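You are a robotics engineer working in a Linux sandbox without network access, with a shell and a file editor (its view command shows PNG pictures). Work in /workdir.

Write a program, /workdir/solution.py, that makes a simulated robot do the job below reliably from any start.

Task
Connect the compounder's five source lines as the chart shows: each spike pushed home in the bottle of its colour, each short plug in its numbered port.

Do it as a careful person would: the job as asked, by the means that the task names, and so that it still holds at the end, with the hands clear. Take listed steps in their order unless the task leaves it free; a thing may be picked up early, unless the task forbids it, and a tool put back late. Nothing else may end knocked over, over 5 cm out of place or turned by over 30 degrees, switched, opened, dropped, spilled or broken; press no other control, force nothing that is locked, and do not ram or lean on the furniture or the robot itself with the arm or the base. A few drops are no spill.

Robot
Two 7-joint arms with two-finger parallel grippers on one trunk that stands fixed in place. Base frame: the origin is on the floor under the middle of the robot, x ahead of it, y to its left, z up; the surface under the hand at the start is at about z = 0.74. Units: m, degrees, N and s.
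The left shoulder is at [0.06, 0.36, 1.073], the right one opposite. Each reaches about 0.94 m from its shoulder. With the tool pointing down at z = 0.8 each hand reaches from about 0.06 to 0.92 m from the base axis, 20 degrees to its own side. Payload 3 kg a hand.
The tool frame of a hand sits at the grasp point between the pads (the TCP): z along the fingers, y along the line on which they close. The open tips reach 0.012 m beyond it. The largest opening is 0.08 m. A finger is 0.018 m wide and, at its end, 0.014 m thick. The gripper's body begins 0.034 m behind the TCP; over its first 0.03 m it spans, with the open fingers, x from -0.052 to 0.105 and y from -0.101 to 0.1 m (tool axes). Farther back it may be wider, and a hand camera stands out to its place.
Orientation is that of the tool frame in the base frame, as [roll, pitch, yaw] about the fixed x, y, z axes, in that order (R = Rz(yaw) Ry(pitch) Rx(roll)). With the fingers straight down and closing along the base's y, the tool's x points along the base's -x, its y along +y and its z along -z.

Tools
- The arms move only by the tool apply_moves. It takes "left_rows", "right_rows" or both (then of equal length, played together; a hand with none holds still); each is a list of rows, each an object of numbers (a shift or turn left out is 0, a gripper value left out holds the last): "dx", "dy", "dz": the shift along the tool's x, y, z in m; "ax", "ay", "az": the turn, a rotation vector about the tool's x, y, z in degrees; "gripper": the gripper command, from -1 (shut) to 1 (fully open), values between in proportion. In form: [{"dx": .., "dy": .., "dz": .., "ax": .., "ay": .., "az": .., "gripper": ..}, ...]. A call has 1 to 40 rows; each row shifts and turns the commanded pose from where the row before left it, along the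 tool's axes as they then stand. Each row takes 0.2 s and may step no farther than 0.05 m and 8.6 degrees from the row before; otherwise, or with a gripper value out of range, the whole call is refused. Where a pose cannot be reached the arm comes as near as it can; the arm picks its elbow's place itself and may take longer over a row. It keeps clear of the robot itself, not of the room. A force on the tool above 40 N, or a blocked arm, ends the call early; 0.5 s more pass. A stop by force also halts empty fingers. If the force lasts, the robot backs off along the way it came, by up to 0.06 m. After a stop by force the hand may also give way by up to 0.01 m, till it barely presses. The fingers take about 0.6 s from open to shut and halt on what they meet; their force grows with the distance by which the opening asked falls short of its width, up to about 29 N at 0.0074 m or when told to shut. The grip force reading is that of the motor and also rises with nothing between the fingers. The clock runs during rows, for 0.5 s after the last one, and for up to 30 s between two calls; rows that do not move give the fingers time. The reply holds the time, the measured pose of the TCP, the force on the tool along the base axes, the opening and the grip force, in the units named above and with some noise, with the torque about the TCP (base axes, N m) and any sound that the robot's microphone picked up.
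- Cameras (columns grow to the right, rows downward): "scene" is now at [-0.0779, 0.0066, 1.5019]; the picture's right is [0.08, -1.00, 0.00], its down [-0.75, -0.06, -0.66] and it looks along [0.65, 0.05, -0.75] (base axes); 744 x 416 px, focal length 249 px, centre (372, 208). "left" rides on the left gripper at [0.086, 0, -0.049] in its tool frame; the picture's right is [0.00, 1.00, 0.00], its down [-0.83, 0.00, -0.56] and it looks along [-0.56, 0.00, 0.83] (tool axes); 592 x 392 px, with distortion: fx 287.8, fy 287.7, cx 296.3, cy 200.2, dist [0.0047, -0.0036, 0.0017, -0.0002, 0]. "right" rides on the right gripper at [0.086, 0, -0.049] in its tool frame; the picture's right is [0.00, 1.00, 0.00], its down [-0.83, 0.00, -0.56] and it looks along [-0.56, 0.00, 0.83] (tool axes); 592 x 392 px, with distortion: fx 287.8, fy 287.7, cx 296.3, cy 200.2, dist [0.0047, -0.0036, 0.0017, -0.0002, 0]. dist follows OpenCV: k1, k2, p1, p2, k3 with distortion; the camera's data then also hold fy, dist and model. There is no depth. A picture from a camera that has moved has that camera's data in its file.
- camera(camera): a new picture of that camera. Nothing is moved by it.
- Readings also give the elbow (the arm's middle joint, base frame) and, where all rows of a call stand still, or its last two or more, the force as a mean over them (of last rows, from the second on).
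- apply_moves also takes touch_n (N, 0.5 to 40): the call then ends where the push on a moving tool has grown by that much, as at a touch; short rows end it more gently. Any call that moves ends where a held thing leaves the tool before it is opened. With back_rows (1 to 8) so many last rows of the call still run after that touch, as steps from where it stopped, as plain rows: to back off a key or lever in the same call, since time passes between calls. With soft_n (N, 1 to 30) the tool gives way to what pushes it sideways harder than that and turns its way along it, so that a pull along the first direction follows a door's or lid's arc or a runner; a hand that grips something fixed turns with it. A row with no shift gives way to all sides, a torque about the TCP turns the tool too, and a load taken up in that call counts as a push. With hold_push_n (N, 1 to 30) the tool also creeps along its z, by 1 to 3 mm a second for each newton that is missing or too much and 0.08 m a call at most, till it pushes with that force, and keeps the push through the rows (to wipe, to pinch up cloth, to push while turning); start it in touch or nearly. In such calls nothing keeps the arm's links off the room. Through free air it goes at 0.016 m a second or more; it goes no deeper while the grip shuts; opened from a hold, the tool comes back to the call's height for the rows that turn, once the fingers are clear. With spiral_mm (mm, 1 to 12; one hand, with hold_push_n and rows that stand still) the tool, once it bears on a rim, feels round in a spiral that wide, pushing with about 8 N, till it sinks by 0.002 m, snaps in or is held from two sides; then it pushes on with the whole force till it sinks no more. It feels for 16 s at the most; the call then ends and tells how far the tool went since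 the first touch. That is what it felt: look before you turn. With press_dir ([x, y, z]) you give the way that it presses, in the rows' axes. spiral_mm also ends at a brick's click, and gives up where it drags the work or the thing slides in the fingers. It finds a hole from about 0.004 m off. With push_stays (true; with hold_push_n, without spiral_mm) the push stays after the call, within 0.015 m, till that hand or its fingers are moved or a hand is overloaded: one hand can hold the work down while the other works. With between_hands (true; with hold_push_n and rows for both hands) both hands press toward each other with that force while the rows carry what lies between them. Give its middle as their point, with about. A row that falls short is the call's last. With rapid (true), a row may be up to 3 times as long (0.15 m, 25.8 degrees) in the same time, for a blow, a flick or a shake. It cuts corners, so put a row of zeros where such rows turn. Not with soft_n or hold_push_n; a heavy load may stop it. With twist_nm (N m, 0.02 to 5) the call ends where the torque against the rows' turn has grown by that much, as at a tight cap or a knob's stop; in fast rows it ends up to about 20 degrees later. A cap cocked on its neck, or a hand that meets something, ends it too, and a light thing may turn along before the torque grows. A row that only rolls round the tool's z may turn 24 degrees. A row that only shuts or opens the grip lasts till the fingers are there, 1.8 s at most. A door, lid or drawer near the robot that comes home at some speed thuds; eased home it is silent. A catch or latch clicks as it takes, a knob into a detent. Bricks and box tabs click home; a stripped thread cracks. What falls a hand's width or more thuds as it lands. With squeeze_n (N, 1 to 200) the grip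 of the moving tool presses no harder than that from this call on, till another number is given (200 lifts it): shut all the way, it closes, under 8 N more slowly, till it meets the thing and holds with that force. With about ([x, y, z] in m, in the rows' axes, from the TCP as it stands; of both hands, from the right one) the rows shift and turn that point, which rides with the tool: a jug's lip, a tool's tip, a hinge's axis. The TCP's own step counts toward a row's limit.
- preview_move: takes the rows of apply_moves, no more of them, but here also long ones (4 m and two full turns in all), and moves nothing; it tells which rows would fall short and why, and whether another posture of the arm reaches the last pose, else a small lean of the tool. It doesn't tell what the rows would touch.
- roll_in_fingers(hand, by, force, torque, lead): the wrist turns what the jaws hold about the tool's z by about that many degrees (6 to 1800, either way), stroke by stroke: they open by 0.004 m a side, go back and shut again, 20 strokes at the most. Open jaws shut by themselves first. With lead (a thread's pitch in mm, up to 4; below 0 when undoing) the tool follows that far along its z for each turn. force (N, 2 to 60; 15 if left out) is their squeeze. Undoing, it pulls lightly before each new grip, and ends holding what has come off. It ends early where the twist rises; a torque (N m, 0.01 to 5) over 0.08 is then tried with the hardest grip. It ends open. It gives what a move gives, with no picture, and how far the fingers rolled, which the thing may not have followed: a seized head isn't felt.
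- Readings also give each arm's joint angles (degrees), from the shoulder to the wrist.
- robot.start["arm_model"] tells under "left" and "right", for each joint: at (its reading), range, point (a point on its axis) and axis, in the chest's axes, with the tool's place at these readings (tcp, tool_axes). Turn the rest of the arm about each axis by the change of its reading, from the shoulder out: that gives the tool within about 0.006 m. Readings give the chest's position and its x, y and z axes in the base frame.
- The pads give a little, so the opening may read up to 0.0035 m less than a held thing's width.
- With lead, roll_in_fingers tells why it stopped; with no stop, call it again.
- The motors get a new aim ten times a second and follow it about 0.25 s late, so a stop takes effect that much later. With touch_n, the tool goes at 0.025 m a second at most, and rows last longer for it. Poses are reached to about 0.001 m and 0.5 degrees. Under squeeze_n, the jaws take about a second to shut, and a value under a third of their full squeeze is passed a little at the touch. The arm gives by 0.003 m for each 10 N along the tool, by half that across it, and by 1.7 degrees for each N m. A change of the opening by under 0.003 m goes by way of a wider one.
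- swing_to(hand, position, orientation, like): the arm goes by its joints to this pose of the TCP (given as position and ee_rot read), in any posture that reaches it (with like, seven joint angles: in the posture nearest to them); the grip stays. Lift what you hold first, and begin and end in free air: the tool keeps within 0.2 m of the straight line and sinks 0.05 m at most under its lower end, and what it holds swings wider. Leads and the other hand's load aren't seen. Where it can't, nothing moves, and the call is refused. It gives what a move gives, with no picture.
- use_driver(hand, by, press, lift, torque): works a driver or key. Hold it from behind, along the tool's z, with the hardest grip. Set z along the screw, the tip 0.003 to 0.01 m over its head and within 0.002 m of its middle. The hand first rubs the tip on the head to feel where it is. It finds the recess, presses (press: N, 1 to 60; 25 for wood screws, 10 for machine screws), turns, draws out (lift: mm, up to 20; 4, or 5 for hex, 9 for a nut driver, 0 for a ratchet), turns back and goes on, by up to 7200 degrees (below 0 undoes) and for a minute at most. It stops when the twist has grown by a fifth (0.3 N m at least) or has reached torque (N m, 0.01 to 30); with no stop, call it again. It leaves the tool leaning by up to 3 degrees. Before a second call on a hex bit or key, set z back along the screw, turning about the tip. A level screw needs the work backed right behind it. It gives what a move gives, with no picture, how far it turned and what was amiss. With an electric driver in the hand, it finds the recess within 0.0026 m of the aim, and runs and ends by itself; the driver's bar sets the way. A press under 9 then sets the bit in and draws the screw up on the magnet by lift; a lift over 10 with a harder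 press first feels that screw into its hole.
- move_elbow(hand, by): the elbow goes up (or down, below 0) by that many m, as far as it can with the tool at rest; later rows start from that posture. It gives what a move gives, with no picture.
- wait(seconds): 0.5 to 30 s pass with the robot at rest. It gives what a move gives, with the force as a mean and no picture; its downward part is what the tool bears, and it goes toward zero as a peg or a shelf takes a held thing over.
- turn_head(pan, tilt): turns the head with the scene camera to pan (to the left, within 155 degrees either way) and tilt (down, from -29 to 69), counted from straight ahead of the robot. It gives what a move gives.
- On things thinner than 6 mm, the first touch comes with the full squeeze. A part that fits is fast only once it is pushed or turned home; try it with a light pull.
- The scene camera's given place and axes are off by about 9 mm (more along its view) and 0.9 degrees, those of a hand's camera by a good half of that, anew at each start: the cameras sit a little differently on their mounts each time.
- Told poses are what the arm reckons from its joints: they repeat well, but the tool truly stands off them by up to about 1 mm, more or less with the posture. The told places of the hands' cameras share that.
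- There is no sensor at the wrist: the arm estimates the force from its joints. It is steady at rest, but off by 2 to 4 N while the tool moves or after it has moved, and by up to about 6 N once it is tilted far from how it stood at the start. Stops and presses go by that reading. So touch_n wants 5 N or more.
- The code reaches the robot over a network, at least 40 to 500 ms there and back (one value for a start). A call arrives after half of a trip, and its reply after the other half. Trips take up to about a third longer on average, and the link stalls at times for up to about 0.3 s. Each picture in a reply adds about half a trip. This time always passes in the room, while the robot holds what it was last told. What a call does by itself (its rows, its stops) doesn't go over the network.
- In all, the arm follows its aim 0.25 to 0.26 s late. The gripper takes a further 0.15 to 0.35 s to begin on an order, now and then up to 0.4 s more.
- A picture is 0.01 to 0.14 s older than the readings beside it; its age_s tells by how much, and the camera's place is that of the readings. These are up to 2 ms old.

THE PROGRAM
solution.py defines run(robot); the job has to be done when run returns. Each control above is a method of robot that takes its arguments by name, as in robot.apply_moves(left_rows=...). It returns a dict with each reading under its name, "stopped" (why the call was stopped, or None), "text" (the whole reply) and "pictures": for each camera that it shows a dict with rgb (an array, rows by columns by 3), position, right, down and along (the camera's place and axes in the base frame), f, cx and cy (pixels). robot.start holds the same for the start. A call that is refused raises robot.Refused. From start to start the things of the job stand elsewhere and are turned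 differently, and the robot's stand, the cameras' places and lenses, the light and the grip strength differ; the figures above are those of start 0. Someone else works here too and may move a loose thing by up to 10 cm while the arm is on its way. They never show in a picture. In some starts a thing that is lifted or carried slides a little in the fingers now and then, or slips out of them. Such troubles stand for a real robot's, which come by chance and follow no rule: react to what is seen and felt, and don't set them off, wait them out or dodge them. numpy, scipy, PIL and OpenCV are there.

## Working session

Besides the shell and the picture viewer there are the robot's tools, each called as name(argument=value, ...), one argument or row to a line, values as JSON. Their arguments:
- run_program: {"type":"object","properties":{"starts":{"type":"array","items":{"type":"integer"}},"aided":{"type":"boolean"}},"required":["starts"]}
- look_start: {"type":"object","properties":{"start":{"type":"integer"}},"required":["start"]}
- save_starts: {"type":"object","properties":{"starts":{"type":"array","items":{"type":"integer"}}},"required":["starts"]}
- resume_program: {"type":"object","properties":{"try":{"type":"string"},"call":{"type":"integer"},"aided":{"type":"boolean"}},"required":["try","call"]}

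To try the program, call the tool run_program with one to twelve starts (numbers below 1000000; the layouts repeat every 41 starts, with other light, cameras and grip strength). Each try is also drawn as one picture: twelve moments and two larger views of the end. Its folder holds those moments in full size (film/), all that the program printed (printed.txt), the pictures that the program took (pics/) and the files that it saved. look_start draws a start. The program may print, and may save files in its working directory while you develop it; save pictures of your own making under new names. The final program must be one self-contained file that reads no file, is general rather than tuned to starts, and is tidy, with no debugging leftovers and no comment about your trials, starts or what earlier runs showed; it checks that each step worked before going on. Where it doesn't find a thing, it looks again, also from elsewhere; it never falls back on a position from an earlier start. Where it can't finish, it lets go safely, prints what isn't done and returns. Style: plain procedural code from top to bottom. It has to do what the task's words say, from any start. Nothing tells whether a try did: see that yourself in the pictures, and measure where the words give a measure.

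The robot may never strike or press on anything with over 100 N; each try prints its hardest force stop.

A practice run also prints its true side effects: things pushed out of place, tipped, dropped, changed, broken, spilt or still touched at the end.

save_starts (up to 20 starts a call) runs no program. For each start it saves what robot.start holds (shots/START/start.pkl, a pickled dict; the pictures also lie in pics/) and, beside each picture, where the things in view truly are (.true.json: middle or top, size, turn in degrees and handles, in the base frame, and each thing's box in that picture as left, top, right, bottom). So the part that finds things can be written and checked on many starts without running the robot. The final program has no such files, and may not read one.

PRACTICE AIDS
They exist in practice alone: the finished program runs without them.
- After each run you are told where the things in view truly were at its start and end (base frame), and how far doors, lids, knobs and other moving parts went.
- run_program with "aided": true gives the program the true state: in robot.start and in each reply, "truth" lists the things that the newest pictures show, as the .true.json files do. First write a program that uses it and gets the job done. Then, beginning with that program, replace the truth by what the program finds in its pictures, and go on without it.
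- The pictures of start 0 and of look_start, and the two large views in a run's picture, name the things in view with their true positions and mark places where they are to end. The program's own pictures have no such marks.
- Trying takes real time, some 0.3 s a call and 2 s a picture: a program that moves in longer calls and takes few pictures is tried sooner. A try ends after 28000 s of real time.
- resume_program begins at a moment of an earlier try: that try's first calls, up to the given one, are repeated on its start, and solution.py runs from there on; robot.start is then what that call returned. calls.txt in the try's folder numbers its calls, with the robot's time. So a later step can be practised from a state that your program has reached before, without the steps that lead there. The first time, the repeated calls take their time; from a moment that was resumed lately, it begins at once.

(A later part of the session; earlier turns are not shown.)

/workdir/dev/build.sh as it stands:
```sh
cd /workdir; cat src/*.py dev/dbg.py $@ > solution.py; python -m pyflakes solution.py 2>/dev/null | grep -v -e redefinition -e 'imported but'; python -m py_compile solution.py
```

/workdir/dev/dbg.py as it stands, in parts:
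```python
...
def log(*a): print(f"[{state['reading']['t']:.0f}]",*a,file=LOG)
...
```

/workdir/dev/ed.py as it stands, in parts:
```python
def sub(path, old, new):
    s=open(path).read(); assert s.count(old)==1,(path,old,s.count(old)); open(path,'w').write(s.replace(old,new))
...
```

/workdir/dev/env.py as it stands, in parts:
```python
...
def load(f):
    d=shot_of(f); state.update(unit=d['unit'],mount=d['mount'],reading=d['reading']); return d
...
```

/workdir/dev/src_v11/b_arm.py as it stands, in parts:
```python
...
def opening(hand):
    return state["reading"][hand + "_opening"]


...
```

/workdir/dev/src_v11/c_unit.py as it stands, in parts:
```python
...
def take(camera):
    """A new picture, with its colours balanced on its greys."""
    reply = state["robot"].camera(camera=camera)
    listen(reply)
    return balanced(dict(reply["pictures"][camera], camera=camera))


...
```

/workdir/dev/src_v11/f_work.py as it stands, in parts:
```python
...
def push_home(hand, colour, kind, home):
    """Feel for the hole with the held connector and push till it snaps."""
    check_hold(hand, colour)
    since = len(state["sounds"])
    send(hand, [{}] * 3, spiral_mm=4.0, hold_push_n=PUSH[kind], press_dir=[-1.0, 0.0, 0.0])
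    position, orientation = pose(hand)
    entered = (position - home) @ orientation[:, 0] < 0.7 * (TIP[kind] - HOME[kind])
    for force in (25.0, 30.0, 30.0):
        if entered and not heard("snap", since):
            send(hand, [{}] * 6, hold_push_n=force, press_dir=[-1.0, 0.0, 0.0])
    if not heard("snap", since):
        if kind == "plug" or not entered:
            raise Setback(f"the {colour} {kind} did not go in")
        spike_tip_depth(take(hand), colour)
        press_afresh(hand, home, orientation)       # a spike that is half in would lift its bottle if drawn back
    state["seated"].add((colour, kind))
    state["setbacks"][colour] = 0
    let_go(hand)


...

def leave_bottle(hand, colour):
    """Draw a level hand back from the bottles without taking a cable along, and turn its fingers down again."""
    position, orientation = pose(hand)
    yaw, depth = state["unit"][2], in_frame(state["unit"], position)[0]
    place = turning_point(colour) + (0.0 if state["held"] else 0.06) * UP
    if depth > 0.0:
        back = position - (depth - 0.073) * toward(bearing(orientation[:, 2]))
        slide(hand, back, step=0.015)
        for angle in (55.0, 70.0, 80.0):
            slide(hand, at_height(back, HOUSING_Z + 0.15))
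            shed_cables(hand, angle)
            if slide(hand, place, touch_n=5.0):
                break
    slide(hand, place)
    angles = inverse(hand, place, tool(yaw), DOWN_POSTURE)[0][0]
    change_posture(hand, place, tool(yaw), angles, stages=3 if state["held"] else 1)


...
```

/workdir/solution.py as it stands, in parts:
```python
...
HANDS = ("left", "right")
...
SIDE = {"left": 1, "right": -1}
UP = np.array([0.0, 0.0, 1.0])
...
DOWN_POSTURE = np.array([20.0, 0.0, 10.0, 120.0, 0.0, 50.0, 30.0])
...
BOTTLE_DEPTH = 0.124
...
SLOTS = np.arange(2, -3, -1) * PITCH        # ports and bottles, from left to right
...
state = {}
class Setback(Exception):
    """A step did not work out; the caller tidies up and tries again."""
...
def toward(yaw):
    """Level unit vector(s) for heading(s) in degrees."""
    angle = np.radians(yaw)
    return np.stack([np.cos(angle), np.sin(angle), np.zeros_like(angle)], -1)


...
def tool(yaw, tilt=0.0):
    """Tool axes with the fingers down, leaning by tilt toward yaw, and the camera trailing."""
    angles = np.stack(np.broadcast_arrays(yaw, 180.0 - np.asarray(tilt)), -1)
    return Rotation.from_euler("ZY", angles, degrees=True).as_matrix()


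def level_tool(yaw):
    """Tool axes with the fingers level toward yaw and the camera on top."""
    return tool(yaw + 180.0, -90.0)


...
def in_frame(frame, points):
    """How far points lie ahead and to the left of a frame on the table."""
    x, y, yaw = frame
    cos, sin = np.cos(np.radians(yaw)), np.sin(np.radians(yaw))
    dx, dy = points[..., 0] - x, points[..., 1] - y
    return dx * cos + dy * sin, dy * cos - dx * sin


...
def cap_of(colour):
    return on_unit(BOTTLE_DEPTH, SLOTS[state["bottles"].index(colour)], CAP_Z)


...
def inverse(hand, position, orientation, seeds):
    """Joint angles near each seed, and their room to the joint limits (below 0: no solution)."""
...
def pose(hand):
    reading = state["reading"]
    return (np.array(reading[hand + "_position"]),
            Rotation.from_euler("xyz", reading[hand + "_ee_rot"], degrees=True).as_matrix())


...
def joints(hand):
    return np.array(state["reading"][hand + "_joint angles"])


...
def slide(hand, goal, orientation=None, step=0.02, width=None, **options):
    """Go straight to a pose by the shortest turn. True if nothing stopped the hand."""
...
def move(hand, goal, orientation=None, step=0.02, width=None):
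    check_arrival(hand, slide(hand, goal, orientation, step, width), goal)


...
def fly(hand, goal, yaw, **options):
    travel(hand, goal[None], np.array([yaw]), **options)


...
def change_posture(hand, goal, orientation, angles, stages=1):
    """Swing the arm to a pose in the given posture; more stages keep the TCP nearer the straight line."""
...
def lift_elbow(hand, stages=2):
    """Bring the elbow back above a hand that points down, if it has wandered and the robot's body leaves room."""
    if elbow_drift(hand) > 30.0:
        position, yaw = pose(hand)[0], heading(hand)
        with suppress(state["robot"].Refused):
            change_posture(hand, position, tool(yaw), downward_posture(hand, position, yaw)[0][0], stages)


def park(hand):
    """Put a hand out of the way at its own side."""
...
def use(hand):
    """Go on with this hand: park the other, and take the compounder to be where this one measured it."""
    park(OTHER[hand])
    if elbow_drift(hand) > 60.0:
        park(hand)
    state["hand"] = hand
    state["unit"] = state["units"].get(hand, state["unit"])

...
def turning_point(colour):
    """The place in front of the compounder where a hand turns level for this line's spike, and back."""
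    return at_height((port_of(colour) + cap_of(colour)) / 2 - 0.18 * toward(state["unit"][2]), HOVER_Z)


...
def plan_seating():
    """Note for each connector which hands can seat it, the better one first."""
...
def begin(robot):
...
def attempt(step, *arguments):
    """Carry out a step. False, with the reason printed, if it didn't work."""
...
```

View /workdir/runs/067_start141/pics/356_left.png

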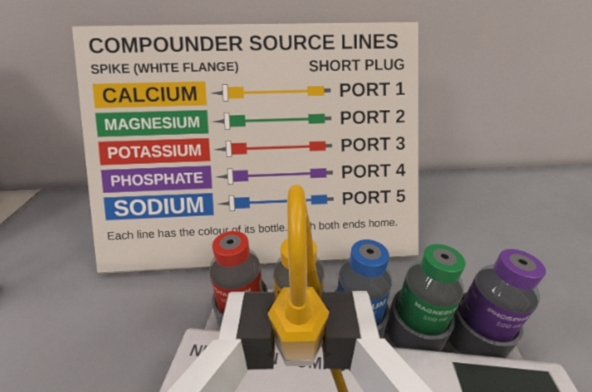

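```bash
cd /workdir; cp solution.py dev/solution_067.py; python - <<'E'
exec(open('/workdir/dev/ed.py').read())
sub('src/f_work.py','''    position, orientation = pose(hand)
    yaw, depth = state["unit"][2], in_frame(state["unit"], position)[0]
    place = turning_point''','''    position, orientation = pose(hand)
    depth = in_frame(state["unit"], position)[0]
    place = turning_point''')
sub('src/f_work.py','''    slide(hand, place)
    angles = inverse(hand, place, tool(yaw), DOWN_POSTURE)[0][0]
    change_posture(hand, place, tool(yaw), angles, stages=3 if state["held"] else 1)
''','''    turn_down(hand, place)
''')
sub('src/f_work.py','''def leave_bottle(hand, colour):''','''def turn_down(hand, place):
    """Turn a level hand's fingers down at a place; if the arm finds no way there, by other stages or nearby."""
    down = tool(state["unit"][2])
    for spot in place + np.array([[0.0, 0.0, 0.0], [0.0, 0.06 * SIDE[hand], 0.04], [-0.05, 0.0, 0.08]]):
        slide(hand, spot)
        angles = inverse(hand, spot, down, DOWN_POSTURE)[0][0]
        for stages in (3, 2, 1) if state["held"] else (1, 3, 2):
            with suppress(state["robot"].Refused):
                change_posture(hand, spot, down, angles, stages)
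                return
    raise Setback(f"the {hand} hand could not be turned down")


def leave_bottle(hand, colour):''')
E
cat > dev/e39.py <<'E'
import os
def run(robot):
    begin(robot); state['truth']=None
    tr=[t for t in robot.start['truth'] if 'bottle' in t['name'] or 'compounder' in t['name']]
    names=['potassium','calcium','sodium','magnesium','phosphate']
    t=tr[0]; yaw=t['yaw']+90
    b=[x for x in tr if x['name'].split()[0] in names][0]; i=names.index(b['name'].split()[0]); yaw=b['yaw']+90
    c=np.array(b['centre'])-BOTTLE_DEPTH*toward(yaw)-SLOTS[i]*toward(yaw+90)
    state['unit']=np.array([c[0],c[1],yaw]); state['bottles']=['red','yellow','blue','green','purple']; state['chart']=['yellow','green','red','purple','blue']
    log('unit',state['unit'],b['name'])
    for h in HANDS: park(h)
    plan_seating()
    cp=change_posture; skip=[0]
    def cp2(hand,goal,o,a,stages=1):
        down=abs(o[2,2])>0.9 and abs(pose(hand)[1][2,2])<0.9
        if down and skip[0]>0:
            skip[0]-=1; log('   forced refusal',stages); raise robot.Refused('forced')
        try: cp(hand,goal,o,a,stages)
        except robot.Refused as e:
            log('   REFUSED',stages,goal,joints(hand)); raise
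        if down: log('   turned down',stages,goal,joints(hand))
    globals()['change_posture']=cp2
    for colour,sk in (('yellow',0),('red',2),('green',3),('purple',7)):
        hand=state['able'][colour,'spike'][0]; use(hand); log(colour,hand,sk)
        def go():
            state['held']='spike'
            fly(hand,turning_point(colour),state['unit'][2],tilt=10.0)
            yaw, angles, _ = state["level"][hand, colour]
            ahead, level = toward(yaw), level_tool(yaw)
            lift_elbow(hand, stages=3)
            change_posture(hand, turning_point(colour), level, angles, stages=3)
            move(hand, cap_of(colour) - 0.12 * ahead + 0.08 * UP, level)
            position, orientation = pose(hand)
            slide(hand, position + 0.03 * orientation[:, 0], step=0.01)
            skip[0]=sk
            leave_bottle(hand,colour)
            state['held']=None
        if not attempt(go): break
E
sh dev/build.sh dev/e39.py; python - <<'E'
import json,glob
for f in glob.glob('/workdir/shots/18/*.true.json')+glob.glob('/workdir/shots/18/pics/*.true.json'):
    d=json.load(open(f)); d=d if isinstance(d,list) else d.get('things',d)
    print(f,[(t['name'],t['centre'],t['yaw']) for t in d if 'bottle' in t['name'] or 'compounder' in t['name']])
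E
```

```text
/workdir/shots/18/pics/000_scene.true.json [('potassium bottle', [0.725, 0.233, 0.814], -100.0)]
/workdir/shots/18/pics/000_right.true.json [('potassium bottle', [0.725, 0.233, 0.814], -100.0)]
/workdir/shots/18/pics/000_left.true.json [('potassium bottle', [0.725, 0.233, 0.814], -100.0)]
```

run_program(
  starts=[141,123,121,124],
  aided=true,
)

```text
start 141: the program ran to its end; ended at 206 s after 65 calls; force stops 0; side effects: none; picture: runs/068_start141/film.png
truly, at the start (base frame, m): red source line middle [0.71, -0.127, 0.743]; red line spike middle [0.812, -0.041, 0.747], turned -83.0 degrees; red line plug middle [0.815, -0.085, 0.746], turned -83.0 degrees; yellow source line middle [0.582, 0.432, 0.743]; yellow line spike middle [0.72, 0.452, 0.747], turned -88.0 degrees; yellow line plug middle [0.7, 0.41, 0.746], turned -82.0 degrees; blue source line middle [0.626, -0.254, 0.743]; blue line spike middle [0.756, -0.248, 0.747], turned -97.0 degrees; blue line plug middle [0.749, -0.291, 0.746], turned -97.0 degrees; green source line middle [0.603, -0.16, 0.743]; green line spike middle [0.715, -0.091, 0.747], turned -68.0 degrees; green line plug middle [0.729, -0.133, 0.746], turned -68.0 degrees; purple source line middle [0.64, 0.34, 0.743]; purple line spike middle [0.769, 0.367, 0.747], turned -83.0 degrees; purple line plug middle [0.766, 0.322, 0.746], turned -88.0 degrees; phosphate bottle middle [0.685, 0.008, 0.814], turned -100.0 degrees
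truly, at the end (base frame, m): red source line middle [0.71, -0.127, 0.743]; red line spike middle [0.812, -0.041, 0.747], turned -83.0 degrees; red line plug middle [0.815, -0.085, 0.746], turned -83.0 degrees; yellow source line middle [0.582, 0.432, 0.743]; yellow line spike middle [0.72, 0.452, 0.747], turned -88.0 degrees; yellow line plug middle [0.7, 0.41, 0.746], turned -82.0 degrees; blue source line middle [0.626, -0.254, 0.743]; blue line spike middle [0.756, -0.248, 0.747], turned -97.0 degrees; blue line plug middle [0.749, -0.291, 0.746], turned -97.0 degrees; green source line middle [0.603, -0.16, 0.743]; green line spike middle [0.715, -0.091, 0.747], turned -68.0 degrees; green line plug middle [0.729, -0.133, 0.746], turned -68.0 degrees; purple source line middle [0.64, 0.34, 0.743]; purple line spike middle [0.769, 0.367, 0.747], turned -83.0 degrees; purple line plug middle [0.766, 0.322, 0.746], turned -88.0 degrees; nutrition compounder middle [0.662, 0.128, 0.771], turned -100.0 degrees

start 123: the program ran to its end; ended at 189 s after 66 calls; force stops 0; side effects: none; picture: runs/068_start123/film.png
truly, at the start (base frame, m): red source line middle [0.536, -0.242, 0.743]; red line spike middle [0.664, -0.271, 0.747], turned -113.0 degrees; red line plug middle [0.645, -0.311, 0.746], turned -113.0 degrees; yellow source line middle [0.496, 0.404, 0.743]; yellow line spike middle [0.624, 0.374, 0.747], turned -113.0 degrees; yellow line plug middle [0.605, 0.335, 0.746], turned -113.0 degrees; blue source line middle [0.648, -0.331, 0.743]; blue line spike middle [0.78, -0.323, 0.747], turned -118.0 degrees; blue line plug middle [0.757, -0.361, 0.746], turned -118.0 degrees; green source line middle [0.635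, -0.211, 0.743]; green line spike middle [0.745, -0.178, 0.747], turned -61.0 degrees; green line plug middle [0.764, -0.218, 0.746], turned -61.0 degrees; purple source line middle [0.614, 0.255, 0.743]; purple line spike middle [0.742, 0.286, 0.747], turned -86.0 degrees; purple line plug middle [0.743, 0.242, 0.746], turned -86.0 degrees; potassium bottle middle [0.688, 0.152, 0.814], turned -80.0 degrees
truly, at the end (base frame, m): red source line middle [0.536, -0.242, 0.743]; red line spike middle [0.664, -0.271, 0.747], turned -113.0 degrees; yellow source line middle [0.496, 0.404, 0.743]; yellow line spike middle [0.624, 0.374, 0.747], turned -113.0 degrees; yellow line plug middle [0.605, 0.335, 0.746], turned -113.0 degrees; blue source line middle [0.648, -0.331, 0.743]; blue line spike middle [0.78, -0.323, 0.747], turned -118.0 degrees; green source line middle [0.635, -0.211, 0.743]; purple source line middle [0.614, 0.255, 0.743]; purple line spike middle [0.742, 0.286, 0.747], turned -86.0 degrees; purple line plug middle [0.743, 0.242, 0.746], turned -86.0 degrees; pump drive middle [0.415, -0.84, 0.811], turned -90.0 degrees; pump rotor middle [0.455, -0.692, 0.759], turned -70.0 degrees; pump roller middle [0.365, -0.7, 0.75], turned 90.0 degrees; nutrition compounder middle [0.665, 0.032, 0.771], turned -80.0 degrees; pump leaflet middle [0.669, -0.84, 0.873], turned -90.0 degrees

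start 121: the program ran to its end; ended at 169 s after 66 calls; force stops 0; side effects: none; picture: runs/068_start121/film.png
truly, at the start (base frame, m): red source line middle [0.648, -0.198, 0.743]; red line spike middle [0.768, -0.145, 0.747], turned -76.0 degrees; red line plug middle [0.777, -0.188, 0.746], turned -76.0 degrees; yellow source line middle [0.696, 0.439, 0.743]; yellow line spike middle [0.82, 0.481, 0.747], turned -81.0 degrees; yellow line plug middle [0.825, 0.437, 0.746], turned -81.0 degrees; blue source line middle [0.503, -0.303, 0.743]; blue line spike middle [0.626, -0.258, 0.747], turned -80.0 degrees; blue line plug middle [0.632, -0.302, 0.746], turned -80.0 degrees; green source line middle [0.566, -0.086, 0.743]; green line spike middle [0.695, -0.059, 0.747], turned -88.0 degrees; green line plug middle [0.694, -0.103, 0.746], turned -88.0 degrees; purple source line middle [0.622, 0.367, 0.743]; purple line spike middle [0.753, 0.37, 0.747], turned -98.0 degrees; purple line plug middle [0.744, 0.327, 0.746], turned -98.0 degrees; potassium bottle middle [0.689, 0.258, 0.814], turned -81.0 degrees
truly, at the end (base frame, m): red source line middle [0.648, -0.198, 0.743]; red line spike middle [0.768, -0.145, 0.747], turned -76.0 degrees; red line plug middle [0.777, -0.188, 0.746], turned -76.0 degrees; yellow source line middle [0.696, 0.439, 0.743]; yellow line spike middle [0.82, 0.481, 0.747], turned -81.0 degrees; yellow line plug middle [0.825, 0.437, 0.746], turned -81.0 degrees; blue source line middle [0.503, -0.303, 0.743]; blue line spike middle [0.626, -0.258, 0.747], turned -80.0 degrees; blue line plug middle [0.632, -0.302, 0.746], turned -80.0 degrees; green source line middle [0.566, -0.086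, 0.743]; green line spike middle [0.695, -0.059, 0.747], turned -88.0 degrees; green line plug middle [0.694, -0.103, 0.746], turned -88.0 degrees; purple source line middle [0.622, 0.367, 0.743]; purple line spike middle [0.753, 0.37, 0.747], turned -98.0 degrees; purple line plug middle [0.744, 0.327, 0.746], turned -98.0 degrees; pump drive middle [0.415, -0.74, 0.811], turned -90.0 degrees

start 124: the program ran to its end; ended at 168 s after 66 calls; force stops 0; side effects: none; picture: runs/068_start124/film.png
truly, at the start (base frame, m): red source line middle [0.511, -0.294, 0.743]; red line spike middle [0.642, -0.31, 0.747], turned -107.0 degrees; red line plug middle [0.627, -0.351, 0.746], turned -107.0 degrees; yellow source line middle [0.667, 0.278, 0.743]; yellow line spike middle [0.796, 0.305, 0.747], turned -88.0 degrees; yellow line plug middle [0.795, 0.261, 0.746], turned -88.0 degrees; blue source line middle [0.697, -0.28, 0.743]; blue line spike middle [0.814, -0.334, 0.747], turned -125.0 degrees; blue line plug middle [0.79, -0.371, 0.746], turned -125.0 degrees; green source line middle [0.624, -0.198, 0.744]; green line spike middle [0.755, -0.22, 0.747], turned -109.0 degrees; green line plug middle [0.735, -0.259, 0.747], turned -108.0 degrees; purple source line middle [0.523, 0.171, 0.743]; purple line spike middle [0.652, 0.196, 0.747], turned -89.0 degrees; purple line plug middle [0.65, 0.152, 0.746], turned -89.0 degrees; potassium bottle middle [0.722, 0.089, 0.814], turned -91.0 degrees
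truly, at the end (base frame, m): red source line middle [0.511, -0.294, 0.743]; red line spike middle [0.642, -0.31, 0.747], turned -107.0 degrees; yellow source line middle [0.667, 0.278, 0.743]; yellow line spike middle [0.796, 0.305, 0.747], turned -88.0 degrees; yellow line plug middle [0.795, 0.261, 0.746], turned -88.0 degrees; blue source line middle [0.697, -0.28, 0.743]; blue line plug middle [0.79, -0.371, 0.746], turned -125.0 degrees; green source line middle [0.624, -0.198, 0.744]; purple source line middle [0.523, 0.171, 0.743]; purple line spike middle [0.652, 0.196, 0.747], turned -89.0 degrees; purple line plug middle [0.65, 0.152, 0.746], turned -89.0 degrees; pump rotor middle [0.455, -0.742, 0.759], turned -70.0 degrees; pump roller middle [0.365, -0.75, 0.75], turned 90.0 degrees; pump drive middle [0.415, -0.89, 0.811], turned -90.0 degrees; pump roller middle [0.365, -0.688, 0.75], turned 90.0 degrees; rotor disc middle [0.435, -0.652, 0.744], turned -80.0 degrees
```

```bash
cd /workdir; for d in runs/068_*; do echo "== $d"; cut -c1-190 $d/log.txt; cat $d/printed.txt; done
```

```text
== runs/068_start121
[0] unit [0.5844 0.126  9.    ] potassium bottle
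[10] yellow right 0
[25] leave_bottle right yellow
[50]    turned down 3 [0.4544 0.192  0.96  ] [ 37.1  30.6  20.7  94.2 -12.6  57.6  53.2]
[50] red right 2
[59] leave_bottle right red
[79]    forced refusal 3
[79]    forced refusal 2
[83]    turned down 1 [0.4589 0.1638 0.96  ] [ 34.5  26.8  20.7 100.2 -11.1  55.   50.5]
[83] green right 3
[92] leave_bottle right green
[112]    forced refusal 3
[112]    forced refusal 2
[112]    forced refusal 1
[118]    turned down 3 [0.4678 0.0475 1.    ] [ 28.9   9.6  16.7 117.7  -3.6  53.1  38.5]
[124]    elbow right [-11.  -4. -34. 118.  -2.  65. -13.] 1
[126] purple left 7
[130]    elbow left [ 10.   5.  30. 133. -17.  37.  61.] 3
[142] leave_bottle left purple
[162]    forced refusal 3
[162]    forced refusal 2
[162]    forced refusal 1
[164]    forced refusal 3
[164]    forced refusal 2
[164]    forced refusal 1
[165]    forced refusal 3
[169]    turned down 2 [0.4312 0.0231 1.04  ] [ 26.6  -6.2  15.4 130.4   1.8  55.5  50. ]
== runs/068_start123
[0] unit [ 0.5857  0.0182 10.    ] potassium bottle
[11] yellow right 0
[27] leave_bottle right yellow
[54]    turned down 3 [0.4546 0.0819 0.96  ] [ 30.4  15.6  18.6 116.1  -6.5  49.2  42.8]
[54] red right 2
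[66] leave_bottle right red
[87]    forced refusal 3
[87]    forced refusal 2
[91]    turned down 1 [0.4596 0.0538 0.96  ] [ 29.8  12.8  16.6 120.   -4.5  47.7  39. ]
[97]    elbow right [-10.  -4. -34. 118.  -3.  66. -13.] 1
[99] green left 3
[104]    elbow left [ 11.   6.  32. 131. -18.  39.  66.] 3
[119] leave_bottle left green
[140]    forced refusal 3
[140]    forced refusal 2
[140]    forced refusal 1
[148]    turned down 3 [0.4695 0.0577 1.    ] [ 42.6  -1.5  -6.2 131.6   0.   49.9  46.5]
[148] purple left 7
[159] leave_bottle left purple
[181]    forced refusal 3
[181]    forced refusal 2
[181]    forced refusal 1
[182]    forced refusal 3
[182]    forced refusal 2
[182]    forced refusal 1
[184]    forced refusal 3
[189]    turned down 2 [ 0.4343 -0.0865  1.04  ] [ 31.9   7.9  18.8 113.7  -3.   58.7  62. ]
== runs/068_start124
[0] unit [ 0.596  -0.0228 -1.    ] potassium bottle
[8] yellow right 0
[13]    elbow right [ 16.  16.  31. 120. -24.  42.  64.] 3
[25] leave_bottle right yellow
[50]    turned down 3 [0.4795 0.0647 0.96  ] [ 29.   16.2  17.1 115.2  -6.1  49.3  50.6]
[50] red right 2
[59] leave_bottle right red
[80]    forced refusal 3
[80]    forced refusal 2
[83]    turned down 1 [0.479  0.0362 0.96  ] [ 29.   12.9  14.9 119.7  -4.4  48.   47.6]
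[89]    elbow right [ -9.  -3. -35. 118.  -2.  65. -14.] 1
[90] green left 3
[103] leave_bottle left green
[124]    forced refusal 3
[124]    forced refusal 2
[124]    forced refusal 1
[131]    turned down 3 [0.478  0.0392 1.    ] [ 30.5   1.3   7.  128.   -0.1  50.8  36.6]
[131] purple left 7
[140] leave_bottle left purple
[161]    forced refusal 3
[161]    forced refusal 2
[161]    forced refusal 1
[162]    forced refusal 3
[162]    forced refusal 2
[162]    forced refusal 1
[164]    forced refusal 3
[168]    turned down 2 [ 0.4266 -0.1062  1.04  ] [ 31.5  10.1  21.5 111.1  -4.3  59.8  54.1]
== runs/068_start141
[0] unit [  0.5827   0.1418 -10.    ] phosphate bottle
[8] yellow right 0
[26] leave_bottle right yellow
[69]    turned down 3 [0.4813 0.2465 0.96  ] [ 41.7  42.1  19.1  74.9 -14.   65.1  72. ]
[69] red right 2
[81] leave_bottle right red
[103]    forced refusal 3
[103]    forced refusal 2
[106]    turned down 1 [0.4764 0.2184 0.96  ] [ 39.5  36.7  19.1  83.9 -12.6  61.6  71.1]
[106] green right 3
[118] leave_bottle right green
[140]    forced refusal 3
[140]    forced refusal 2
[140]    forced refusal 1
[147]    turned down 3 [0.4665 0.1023 1.    ] [ 31.3  16.2  18.7 108.9  -6.4  55.8  63.1]
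[147] purple right 7
[158] leave_bottle right purple
[197]    forced refusal 3
[197]    forced refusal 2
[197]    forced refusal 1
[199]    forced refusal 3
[199]    forced refusal 2
[199]    forced refusal 1
[201]    forced refusal 3
[206]    turned down 2 [0.4016 0.0781 1.04  ] [ 34.4   3.2  17.9 119.5  -1.   57.3  63. ]
```

```bash
cd /workdir; sed -e "s/for colour,sk in (('yellow',0),('red',2),('green',3),('purple',7)):/for colour,sk in (('yellow',0),):/" -e "s/hand=state\['able'\]\[colour,'spike'\]\[0\]; use(hand); log(colour,hand,sk)/log(state['level']['left',colour]); colour=[c for c in ('red','yellow','blue','green')[int(robot.start['truth'] is not None and b['name'].startswith('phos')):] if state['level']['left',c]][0]; hand='left'; use(hand); log(colour,hand,sk)/" dev/e39.py > dev/e40.py; sh dev/build.sh dev/e40.py; tail -22 solution.py | head -8
```

```text
            skip[0]-=1; log('   forced refusal',stages); raise robot.Refused('forced')
        try: cp(hand,goal,o,a,stages)
        except robot.Refused as e:
            log('   REFUSED',stages,goal,joints(hand)); raise
        if down: log('   turned down',stages,goal,joints(hand))
    globals()['change_posture']=cp2
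    for colour,sk in (('yellow',0),):
        log(state['level']['left',colour]); colour=[c for c in ('red','yellow','blue','green')[int(robot.start['truth'] is not None and b['name'].startswith('phos')):] if state['level']['left',c]][0]; hand='left'; use(hand); log(colour,hand,sk)
```

run_program(
  starts=[141,121,135],
  aided=true,
)

```text
start 141: the program ran to its end; ended at 53 s after 17 calls; force stops 0; side effects: none; picture: runs/069_start141/film.png
truly, at the start (base frame, m): red source line middle [0.71, -0.127, 0.743]; red line spike middle [0.812, -0.041, 0.747], turned -83.0 degrees; red line plug middle [0.815, -0.085, 0.746], turned -83.0 degrees; yellow source line middle [0.582, 0.432, 0.743]; yellow line spike middle [0.72, 0.452, 0.747], turned -88.0 degrees; yellow line plug middle [0.7, 0.41, 0.746], turned -82.0 degrees; blue source line middle [0.626, -0.254, 0.743]; blue line spike middle [0.756, -0.248, 0.747], turned -97.0 degrees; blue line plug middle [0.749, -0.291, 0.746], turned -97.0 degrees; green source line middle [0.603, -0.16, 0.743]; green line spike middle [0.715, -0.091, 0.747], turned -68.0 degrees; green line plug middle [0.729, -0.133, 0.746], turned -68.0 degrees; purple source line middle [0.64, 0.34, 0.743]; purple line spike middle [0.769, 0.367, 0.747], turned -83.0 degrees; purple line plug middle [0.766, 0.322, 0.746], turned -88.0 degrees; phosphate bottle middle [0.685, 0.008, 0.814], turned -100.0 degrees
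truly, at the end (base frame, m): red source line middle [0.71, -0.127, 0.743]; red line spike middle [0.812, -0.041, 0.747], turned -83.0 degrees; red line plug middle [0.815, -0.085, 0.746], turned -83.0 degrees; yellow source line middle [0.582, 0.432, 0.743]; yellow line spike middle [0.72, 0.452, 0.747], turned -88.0 degrees; yellow line plug middle [0.7, 0.41, 0.746], turned -82.0 degrees; blue source line middle [0.626, -0.254, 0.743]; blue line spike middle [0.756, -0.248, 0.747], turned -97.0 degrees; green source line middle [0.603, -0.16, 0.743]; green line spike middle [0.715, -0.091, 0.747], turned -68.0 degrees; purple source line middle [0.64, 0.34, 0.743]; purple line spike middle [0.769, 0.367, 0.747], turned -83.0 degrees; purple line plug middle [0.766, 0.322, 0.746], turned -88.0 degrees; nutrition compounder middle [0.662, 0.128, 0.771], turned -100.0 degrees; calcium bottle middle [0.715, 0.177, 0.814], turned -100.0 degrees; potassium bottle middle [0.725, 0.233, 0.814], turned -100.0 degrees

start 121: the program ran to its end; ended at 70 s after 21 calls; force stops 0; side effects: none; picture: runs/069_start121/film.png
truly, at the start (base frame, m): red source line middle [0.648, -0.198, 0.743]; red line spike middle [0.768, -0.145, 0.747], turned -76.0 degrees; red line plug middle [0.777, -0.188, 0.746], turned -76.0 degrees; yellow source line middle [0.696, 0.439, 0.743]; yellow line spike middle [0.82, 0.481, 0.747], turned -81.0 degrees; yellow line plug middle [0.825, 0.437, 0.746], turned -81.0 degrees; blue source line middle [0.503, -0.303, 0.743]; blue line spike middle [0.626, -0.258, 0.747], turned -80.0 degrees; blue line plug middle [0.632, -0.302, 0.746], turned -80.0 degrees; green source line middle [0.566, -0.086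, 0.743]; green line spike middle [0.695, -0.059, 0.747], turned -88.0 degrees; green line plug middle [0.694, -0.103, 0.746], turned -88.0 degrees; purple source line middle [0.622, 0.367, 0.743]; purple line spike middle [0.753, 0.37, 0.747], turned -98.0 degrees; purple line plug middle [0.744, 0.327, 0.746], turned -98.0 degrees; potassium bottle middle [0.689, 0.258, 0.814], turned -81.0 degrees
truly, at the end (base frame, m): red source line middle [0.648, -0.198, 0.743]; red line spike middle [0.768, -0.145, 0.747], turned -76.0 degrees; red line plug middle [0.777, -0.188, 0.746], turned -76.0 degrees; yellow source line middle [0.696, 0.439, 0.743]; yellow line spike middle [0.82, 0.481, 0.747], turned -81.0 degrees; yellow line plug middle [0.825, 0.437, 0.746], turned -81.0 degrees; blue source line middle [0.503, -0.303, 0.743]; blue line spike middle [0.626, -0.258, 0.747], turned -80.0 degrees; blue line plug middle [0.632, -0.302, 0.746], turned -80.0 degrees; green source line middle [0.566, -0.086, 0.743]; green line spike middle [0.695, -0.059, 0.747], turned -88.0 degrees; green line plug middle [0.694, -0.103, 0.746], turned -88.0 degrees; purple source line middle [0.622, 0.367, 0.743]; purple line spike middle [0.753, 0.37, 0.747], turned -98.0 degrees; purple line plug middle [0.744, 0.327, 0.746], turned -98.0 degrees; nutrition compounder middle [0.664, 0.139, 0.771], turned -81.0 degrees

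start 135: the program ran to its end; ended at 50 s after 18 calls; force stops 0; side effects: none; picture: runs/069_start135/film.png
truly, at the start (base frame, m): red source line middle [0.724, -0.259, 0.744]; red line spike middle [0.846, -0.217, 0.747], turned -81.0 degrees; red line plug middle [0.851, -0.261, 0.746], turned -81.0 degrees; yellow source line middle [0.623, 0.379, 0.743]; yellow line spike middle [0.741, 0.435, 0.747], turned -73.0 degrees; yellow line plug middle [0.752, 0.393, 0.746], turned -73.0 degrees; blue source line middle [0.645, -0.247, 0.743]; blue line spike middle [0.775, -0.23, 0.747], turned -92.0 degrees; blue line plug middle [0.771, -0.273, 0.746], turned -92.0 degrees; green source line middle [0.557, -0.165, 0.743]; green line spike middle [0.67, -0.097, 0.747], turned -69.0 degrees; green line plug middle [0.684, -0.139, 0.746], turned -69.0 degrees; purple source line middle [0.617, 0.302, 0.743]; purple line spike middle [0.747, 0.326, 0.747], turned -91.0 degrees; purple line plug middle [0.744, 0.282, 0.746], turned -91.0 degrees; potassium bottle middle [0.726, 0.21, 0.814], turned -89.0 degrees
truly, at the end (base frame, m): red source line middle [0.724, -0.259, 0.744]; yellow source line middle [0.623, 0.379, 0.743]; yellow line spike middle [0.741, 0.435, 0.747], turned -73.0 degrees; yellow line plug middle [0.752, 0.393, 0.746], turned -73.0 degrees; blue source line middle [0.645, -0.247, 0.743]; blue line spike middle [0.775, -0.23, 0.747], turned -92.0 degrees; green source line middle [0.557, -0.165, 0.743]; green line spike middle [0.67, -0.097, 0.747], turned -69.0 degrees; purple source line middle [0.617, 0.302, 0.743]; purple line spike middle [0.747, 0.326, 0.747], turned -91.0 degrees; purple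 line plug middle [0.744, 0.282, 0.746], turned -91.0 degrees; nutrition compounder middle [0.685, 0.095, 0.771], turned -89.0 degrees; calcium bottle middle [0.727, 0.153, 0.814], turned -89.0 degrees; potassium bottle middle [0.726, 0.21, 0.814], turned -89.0 degrees; sodium bottle middle [0.729, 0.096, 0.814], turned -89.0 degrees; magnesium bottle middle [0.73, 0.039, 0.814], turned -89.0 degrees
```

```bash
cd /workdir; for d in runs/069_*; do echo "== $d"; cut -c1-190 $d/log.txt; cat $d/printed.txt; done
```

```text
== runs/069_start121
[0] unit [0.5844 0.126  9.    ] potassium bottle
[10] (np.float64(9.0), array([ 138.8281,   57.3985,  -85.6342,  159.6595, -113.6882,   32.7485,   12.7771]), np.float64(10.399087131166038))
[10] red left 0
[25] leave_bottle left red
[70]    turned down 3 [0.4589 0.1638 0.96  ] [ 18.4  -8.    7.8 145.9   1.8  42.1  33.7]
== runs/069_start135
[0] unit [0.604  0.0939 1.    ] potassium bottle
[8] (np.float64(1.0), array([ 131.6335,   53.774 ,  -83.0076,  156.2657, -129.7192,   39.2552,   23.4411]), np.float64(14.152626051927818))
[8] red left 0
[23] leave_bottle left red
[50]    turned down 3 [0.485  0.1488 0.96  ] [ 22.   -3.1   4.5 140.3   0.2  42.9  27.5]
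== runs/069_start141
[0] unit [  0.5827   0.1418 -10.    ] phosphate bottle
[8] (np.float64(-4.0), array([ 128.2955,   57.3889,  -82.0542,  164.2811, -146.1385,   48.1516,   42.3653]), np.float64(3.2548838382434724))
[8] yellow left 0
[23] leave_bottle left yellow
[53]    turned down 3 [0.4813 0.2465 0.96  ] [ 12.8  -9.2   2.3 147.4   0.8  41.7   4.5]
```

```bash
cd /workdir; python - <<'E'
exec(open('/workdir/dev/ed.py').read())
sub('src/f_work.py','''    for spot in place + np.array([[0.0, 0.0, 0.0], [0.0, 0.06 * SIDE[hand], 0.04], [-0.05, 0.0, 0.08]]):
''','''    for spot in place + np.array([[0.0, 0.0, 0.0], [0.0, -0.07, 0.03], [0.0, 0.07, 0.06]]) * [1, SIDE[hand], 1]:
''')
E
cat > dev/e41.py <<'E'
def run(robot):
    class F: start=pickle.load(open('/workdir/shots/18/start.pkl','rb'))
    begin(F); state.update(robot=robot,reading=robot.start,truth=None)
    if 'chest position' in robot.start:
        state.update(chest=np.array(robot.start["chest position"]), chest_axes=np.array(robot.start["chest axes"]).T)
    state['unit']=np.array([0.5827,0.1418,-10.0]); state['bottles']=['red','yellow','blue','green','purple']; state['chart']=['yellow','green','red','purple','blue']
    hand='left'; state['held']='spike'
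    log(pose(hand)[0],joints(hand),opening(hand),turning_point('yellow'),robot.start['left_elbow'])
    cp=change_posture
    def cp2(hand,goal,o,a,stages=1):
        try: cp(hand,goal,o,a,stages)
        except robot.Refused as e:
            log('   REFUSED',e,stages,goal,pose(hand)[0],joints(hand)); raise
        log('   turned down',stages,goal,joints(hand),opening(hand))
    globals()['change_posture']=cp2
    attempt(turn_down,hand,turning_point('yellow'))
    take('left')
E
sh dev/build.sh dev/e41.py
```

```text
(no output)
```

resume_program(
  try="067_start141",
  call=315,
  aided=true,
)

```text
start 141: the program ran to its end; ended at 793 s after 5 calls; force stops 0; side effects: sl yellow line spike is still touched; picture: runs/070_start141/film.png
truly, at the start (base frame, m): red source line middle [0.71, -0.127, 0.743]; red line spike middle [0.812, -0.041, 0.747], turned -83.0 degrees; red line plug middle [0.815, -0.085, 0.746], turned -83.0 degrees; yellow source line middle [0.582, 0.432, 0.743]; yellow line spike middle [0.72, 0.452, 0.747], turned -88.0 degrees; yellow line plug middle [0.7, 0.41, 0.746], turned -82.0 degrees; blue source line middle [0.626, -0.254, 0.743]; blue line spike middle [0.756, -0.248, 0.747], turned -97.0 degrees; blue line plug middle [0.749, -0.291, 0.746], turned -97.0 degrees; green source line middle [0.603, -0.16, 0.743]; green line spike middle [0.715, -0.091, 0.747], turned -68.0 degrees; green line plug middle [0.729, -0.133, 0.746], turned -68.0 degrees; purple source line middle [0.64, 0.34, 0.743]; purple line spike middle [0.769, 0.367, 0.747], turned -83.0 degrees; purple line plug middle [0.766, 0.322, 0.746], turned -88.0 degrees; phosphate bottle middle [0.685, 0.008, 0.814], turned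 -100.0 degrees
truly, at the end (base frame, m): red source line middle [0.51, -0.002, 0.756]; red line spike middle [0.54, -0.215, 0.747], turned 179.0 degrees; red line plug middle [0.574, 0.144, 0.771], turned -100.0 degrees; yellow source line middle [0.505, 0.225, 0.862]; yellow line spike middle [0.492, 0.244, 0.956], turned -102.0 degrees; yellow line plug middle [0.594, 0.256, 0.771], turned -98.0 degrees; blue source line middle [0.409, -0.074, 0.747]; blue line spike middle [0.236, -0.199, 0.747], turned 124.0 degrees; blue line plug middle [0.554, 0.031, 0.771], turned -98.0 degrees; green source line middle [0.425, 0.096, 0.747]; green line spike middle [0.238, -0.015, 0.747], turned 120.0 degrees; green line plug middle [0.584, 0.2, 0.771], turned -100.0 degrees; purple source line middle [0.468, 0.001, 0.756]; purple line spike middle [0.372, 0.099, 0.748], turned 28.0 degrees; purple line plug middle [0.564, 0.087, 0.771], turned -99.0 degrees; nutrition compounder middle [0.662, 0.128, 0.771], turned -100.0 degrees
```

```bash
cd /workdir; cat src/*.py > solution.py; d=$(ls -d runs/* | tail -1); echo $d; cut -c1-240 $d/log.txt; cat $d/printed.txt
```

```text
runs/070_start141
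[784] [0.4813 0.2488 0.9604] [ 127.5   52.5  -83.5  165.3 -147.    51.7   39.3] 0.0155 [0.4813 0.2465 0.96  ] [-0.031, 0.1069, 1.258]
[786]    REFUSED it found no way there; nothing moved 3 [0.4813 0.2465 0.96  ] [0.4814 0.2469 0.9595] [ 127.4   52.5  -83.1  165.  -146.6   51.7   39.1]
[792]    turned down 2 [0.4813 0.2465 0.96  ] [ 12.5  -9.2   2.6 147.4   0.7  41.8   4.5] 0.0152
[792]    shot 1 left
```

```bash
cd /workdir; python -m py_compile solution.py && awk 'length>120' solution.py | wc -l; diff dev/solution_067.py solution.py; grep -n -i -E "debug|open\(|imwrite|truth|pickle" solution.py; python - <<'E'
import cv2,glob,numpy as np
ims=[]
for s in [133,135,136,137,139,141,142,143,144,123,124,121]:
    f=sorted(glob.glob(f'runs/067_start{s}/film/11_*.png'))[0]
    im=cv2.imread(f); h,w=im.shape[:2]
    im=im[int(h*.2):int(h*.75),int(w*.25):int(w*.72)]
    im=cv2.resize(im,(420,280),interpolation=cv2.INTER_CUBIC); cv2.putText(im,str(s),(5,22),0,0.8,(0,255,255),2); ims.append(im)
cv2.imwrite('v/final_ends.png',np.vstack([np.hstack(ims[i:i+4]) for i in (0,4,8)]))
E
```

```text
0
1651a1652,1664
> def turn_down(hand, place):
>     """Turn a level hand's fingers down at a place; if the arm finds no way there, by other stages or nearby."""
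>     down = tool(state["unit"][2])
>     for spot in place + np.array([[0.0, 0.0, 0.0], [0.0, -0.07, 0.03], [0.0, 0.07, 0.06]]) * [1, SIDE[hand], 1]:
>         slide(hand, spot)
>         angles = inverse(hand, spot, down, DOWN_POSTURE)[0][0]
>         for stages in (3, 2, 1) if state["held"] else (1, 3, 2):
>             with suppress(state["robot"].Refused):
>                 change_posture(hand, spot, down, angles, stages)
>                 return
>     raise Setback(f"the {hand} hand could not be turned down")
> 
> 
1655c1668
<     yaw, depth = state["unit"][2], in_frame(state["unit"], position)[0]
---
>     depth = in_frame(state["unit"], position)[0]
1665,1667c1678
<     slide(hand, place)
<     angles = inverse(hand, place, tool(yaw), DOWN_POSTURE)[0][0]
<     change_posture(hand, place, tool(yaw), angles, stages=3 if state["held"] else 1)
---
>     turn_down(hand, place)
```

View /workdir/v/final_ends.png

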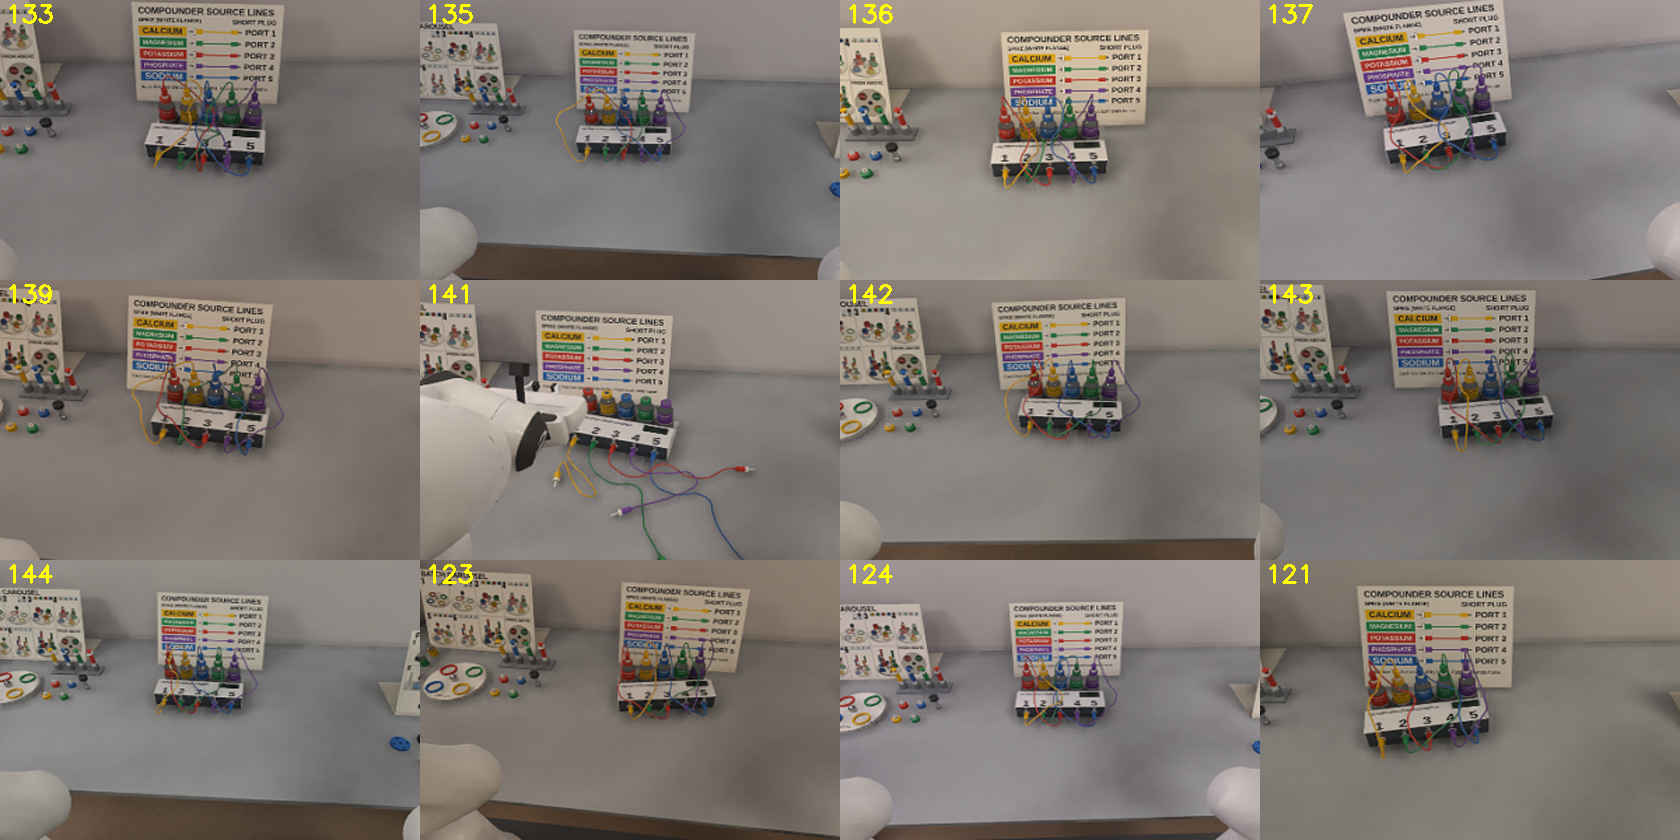

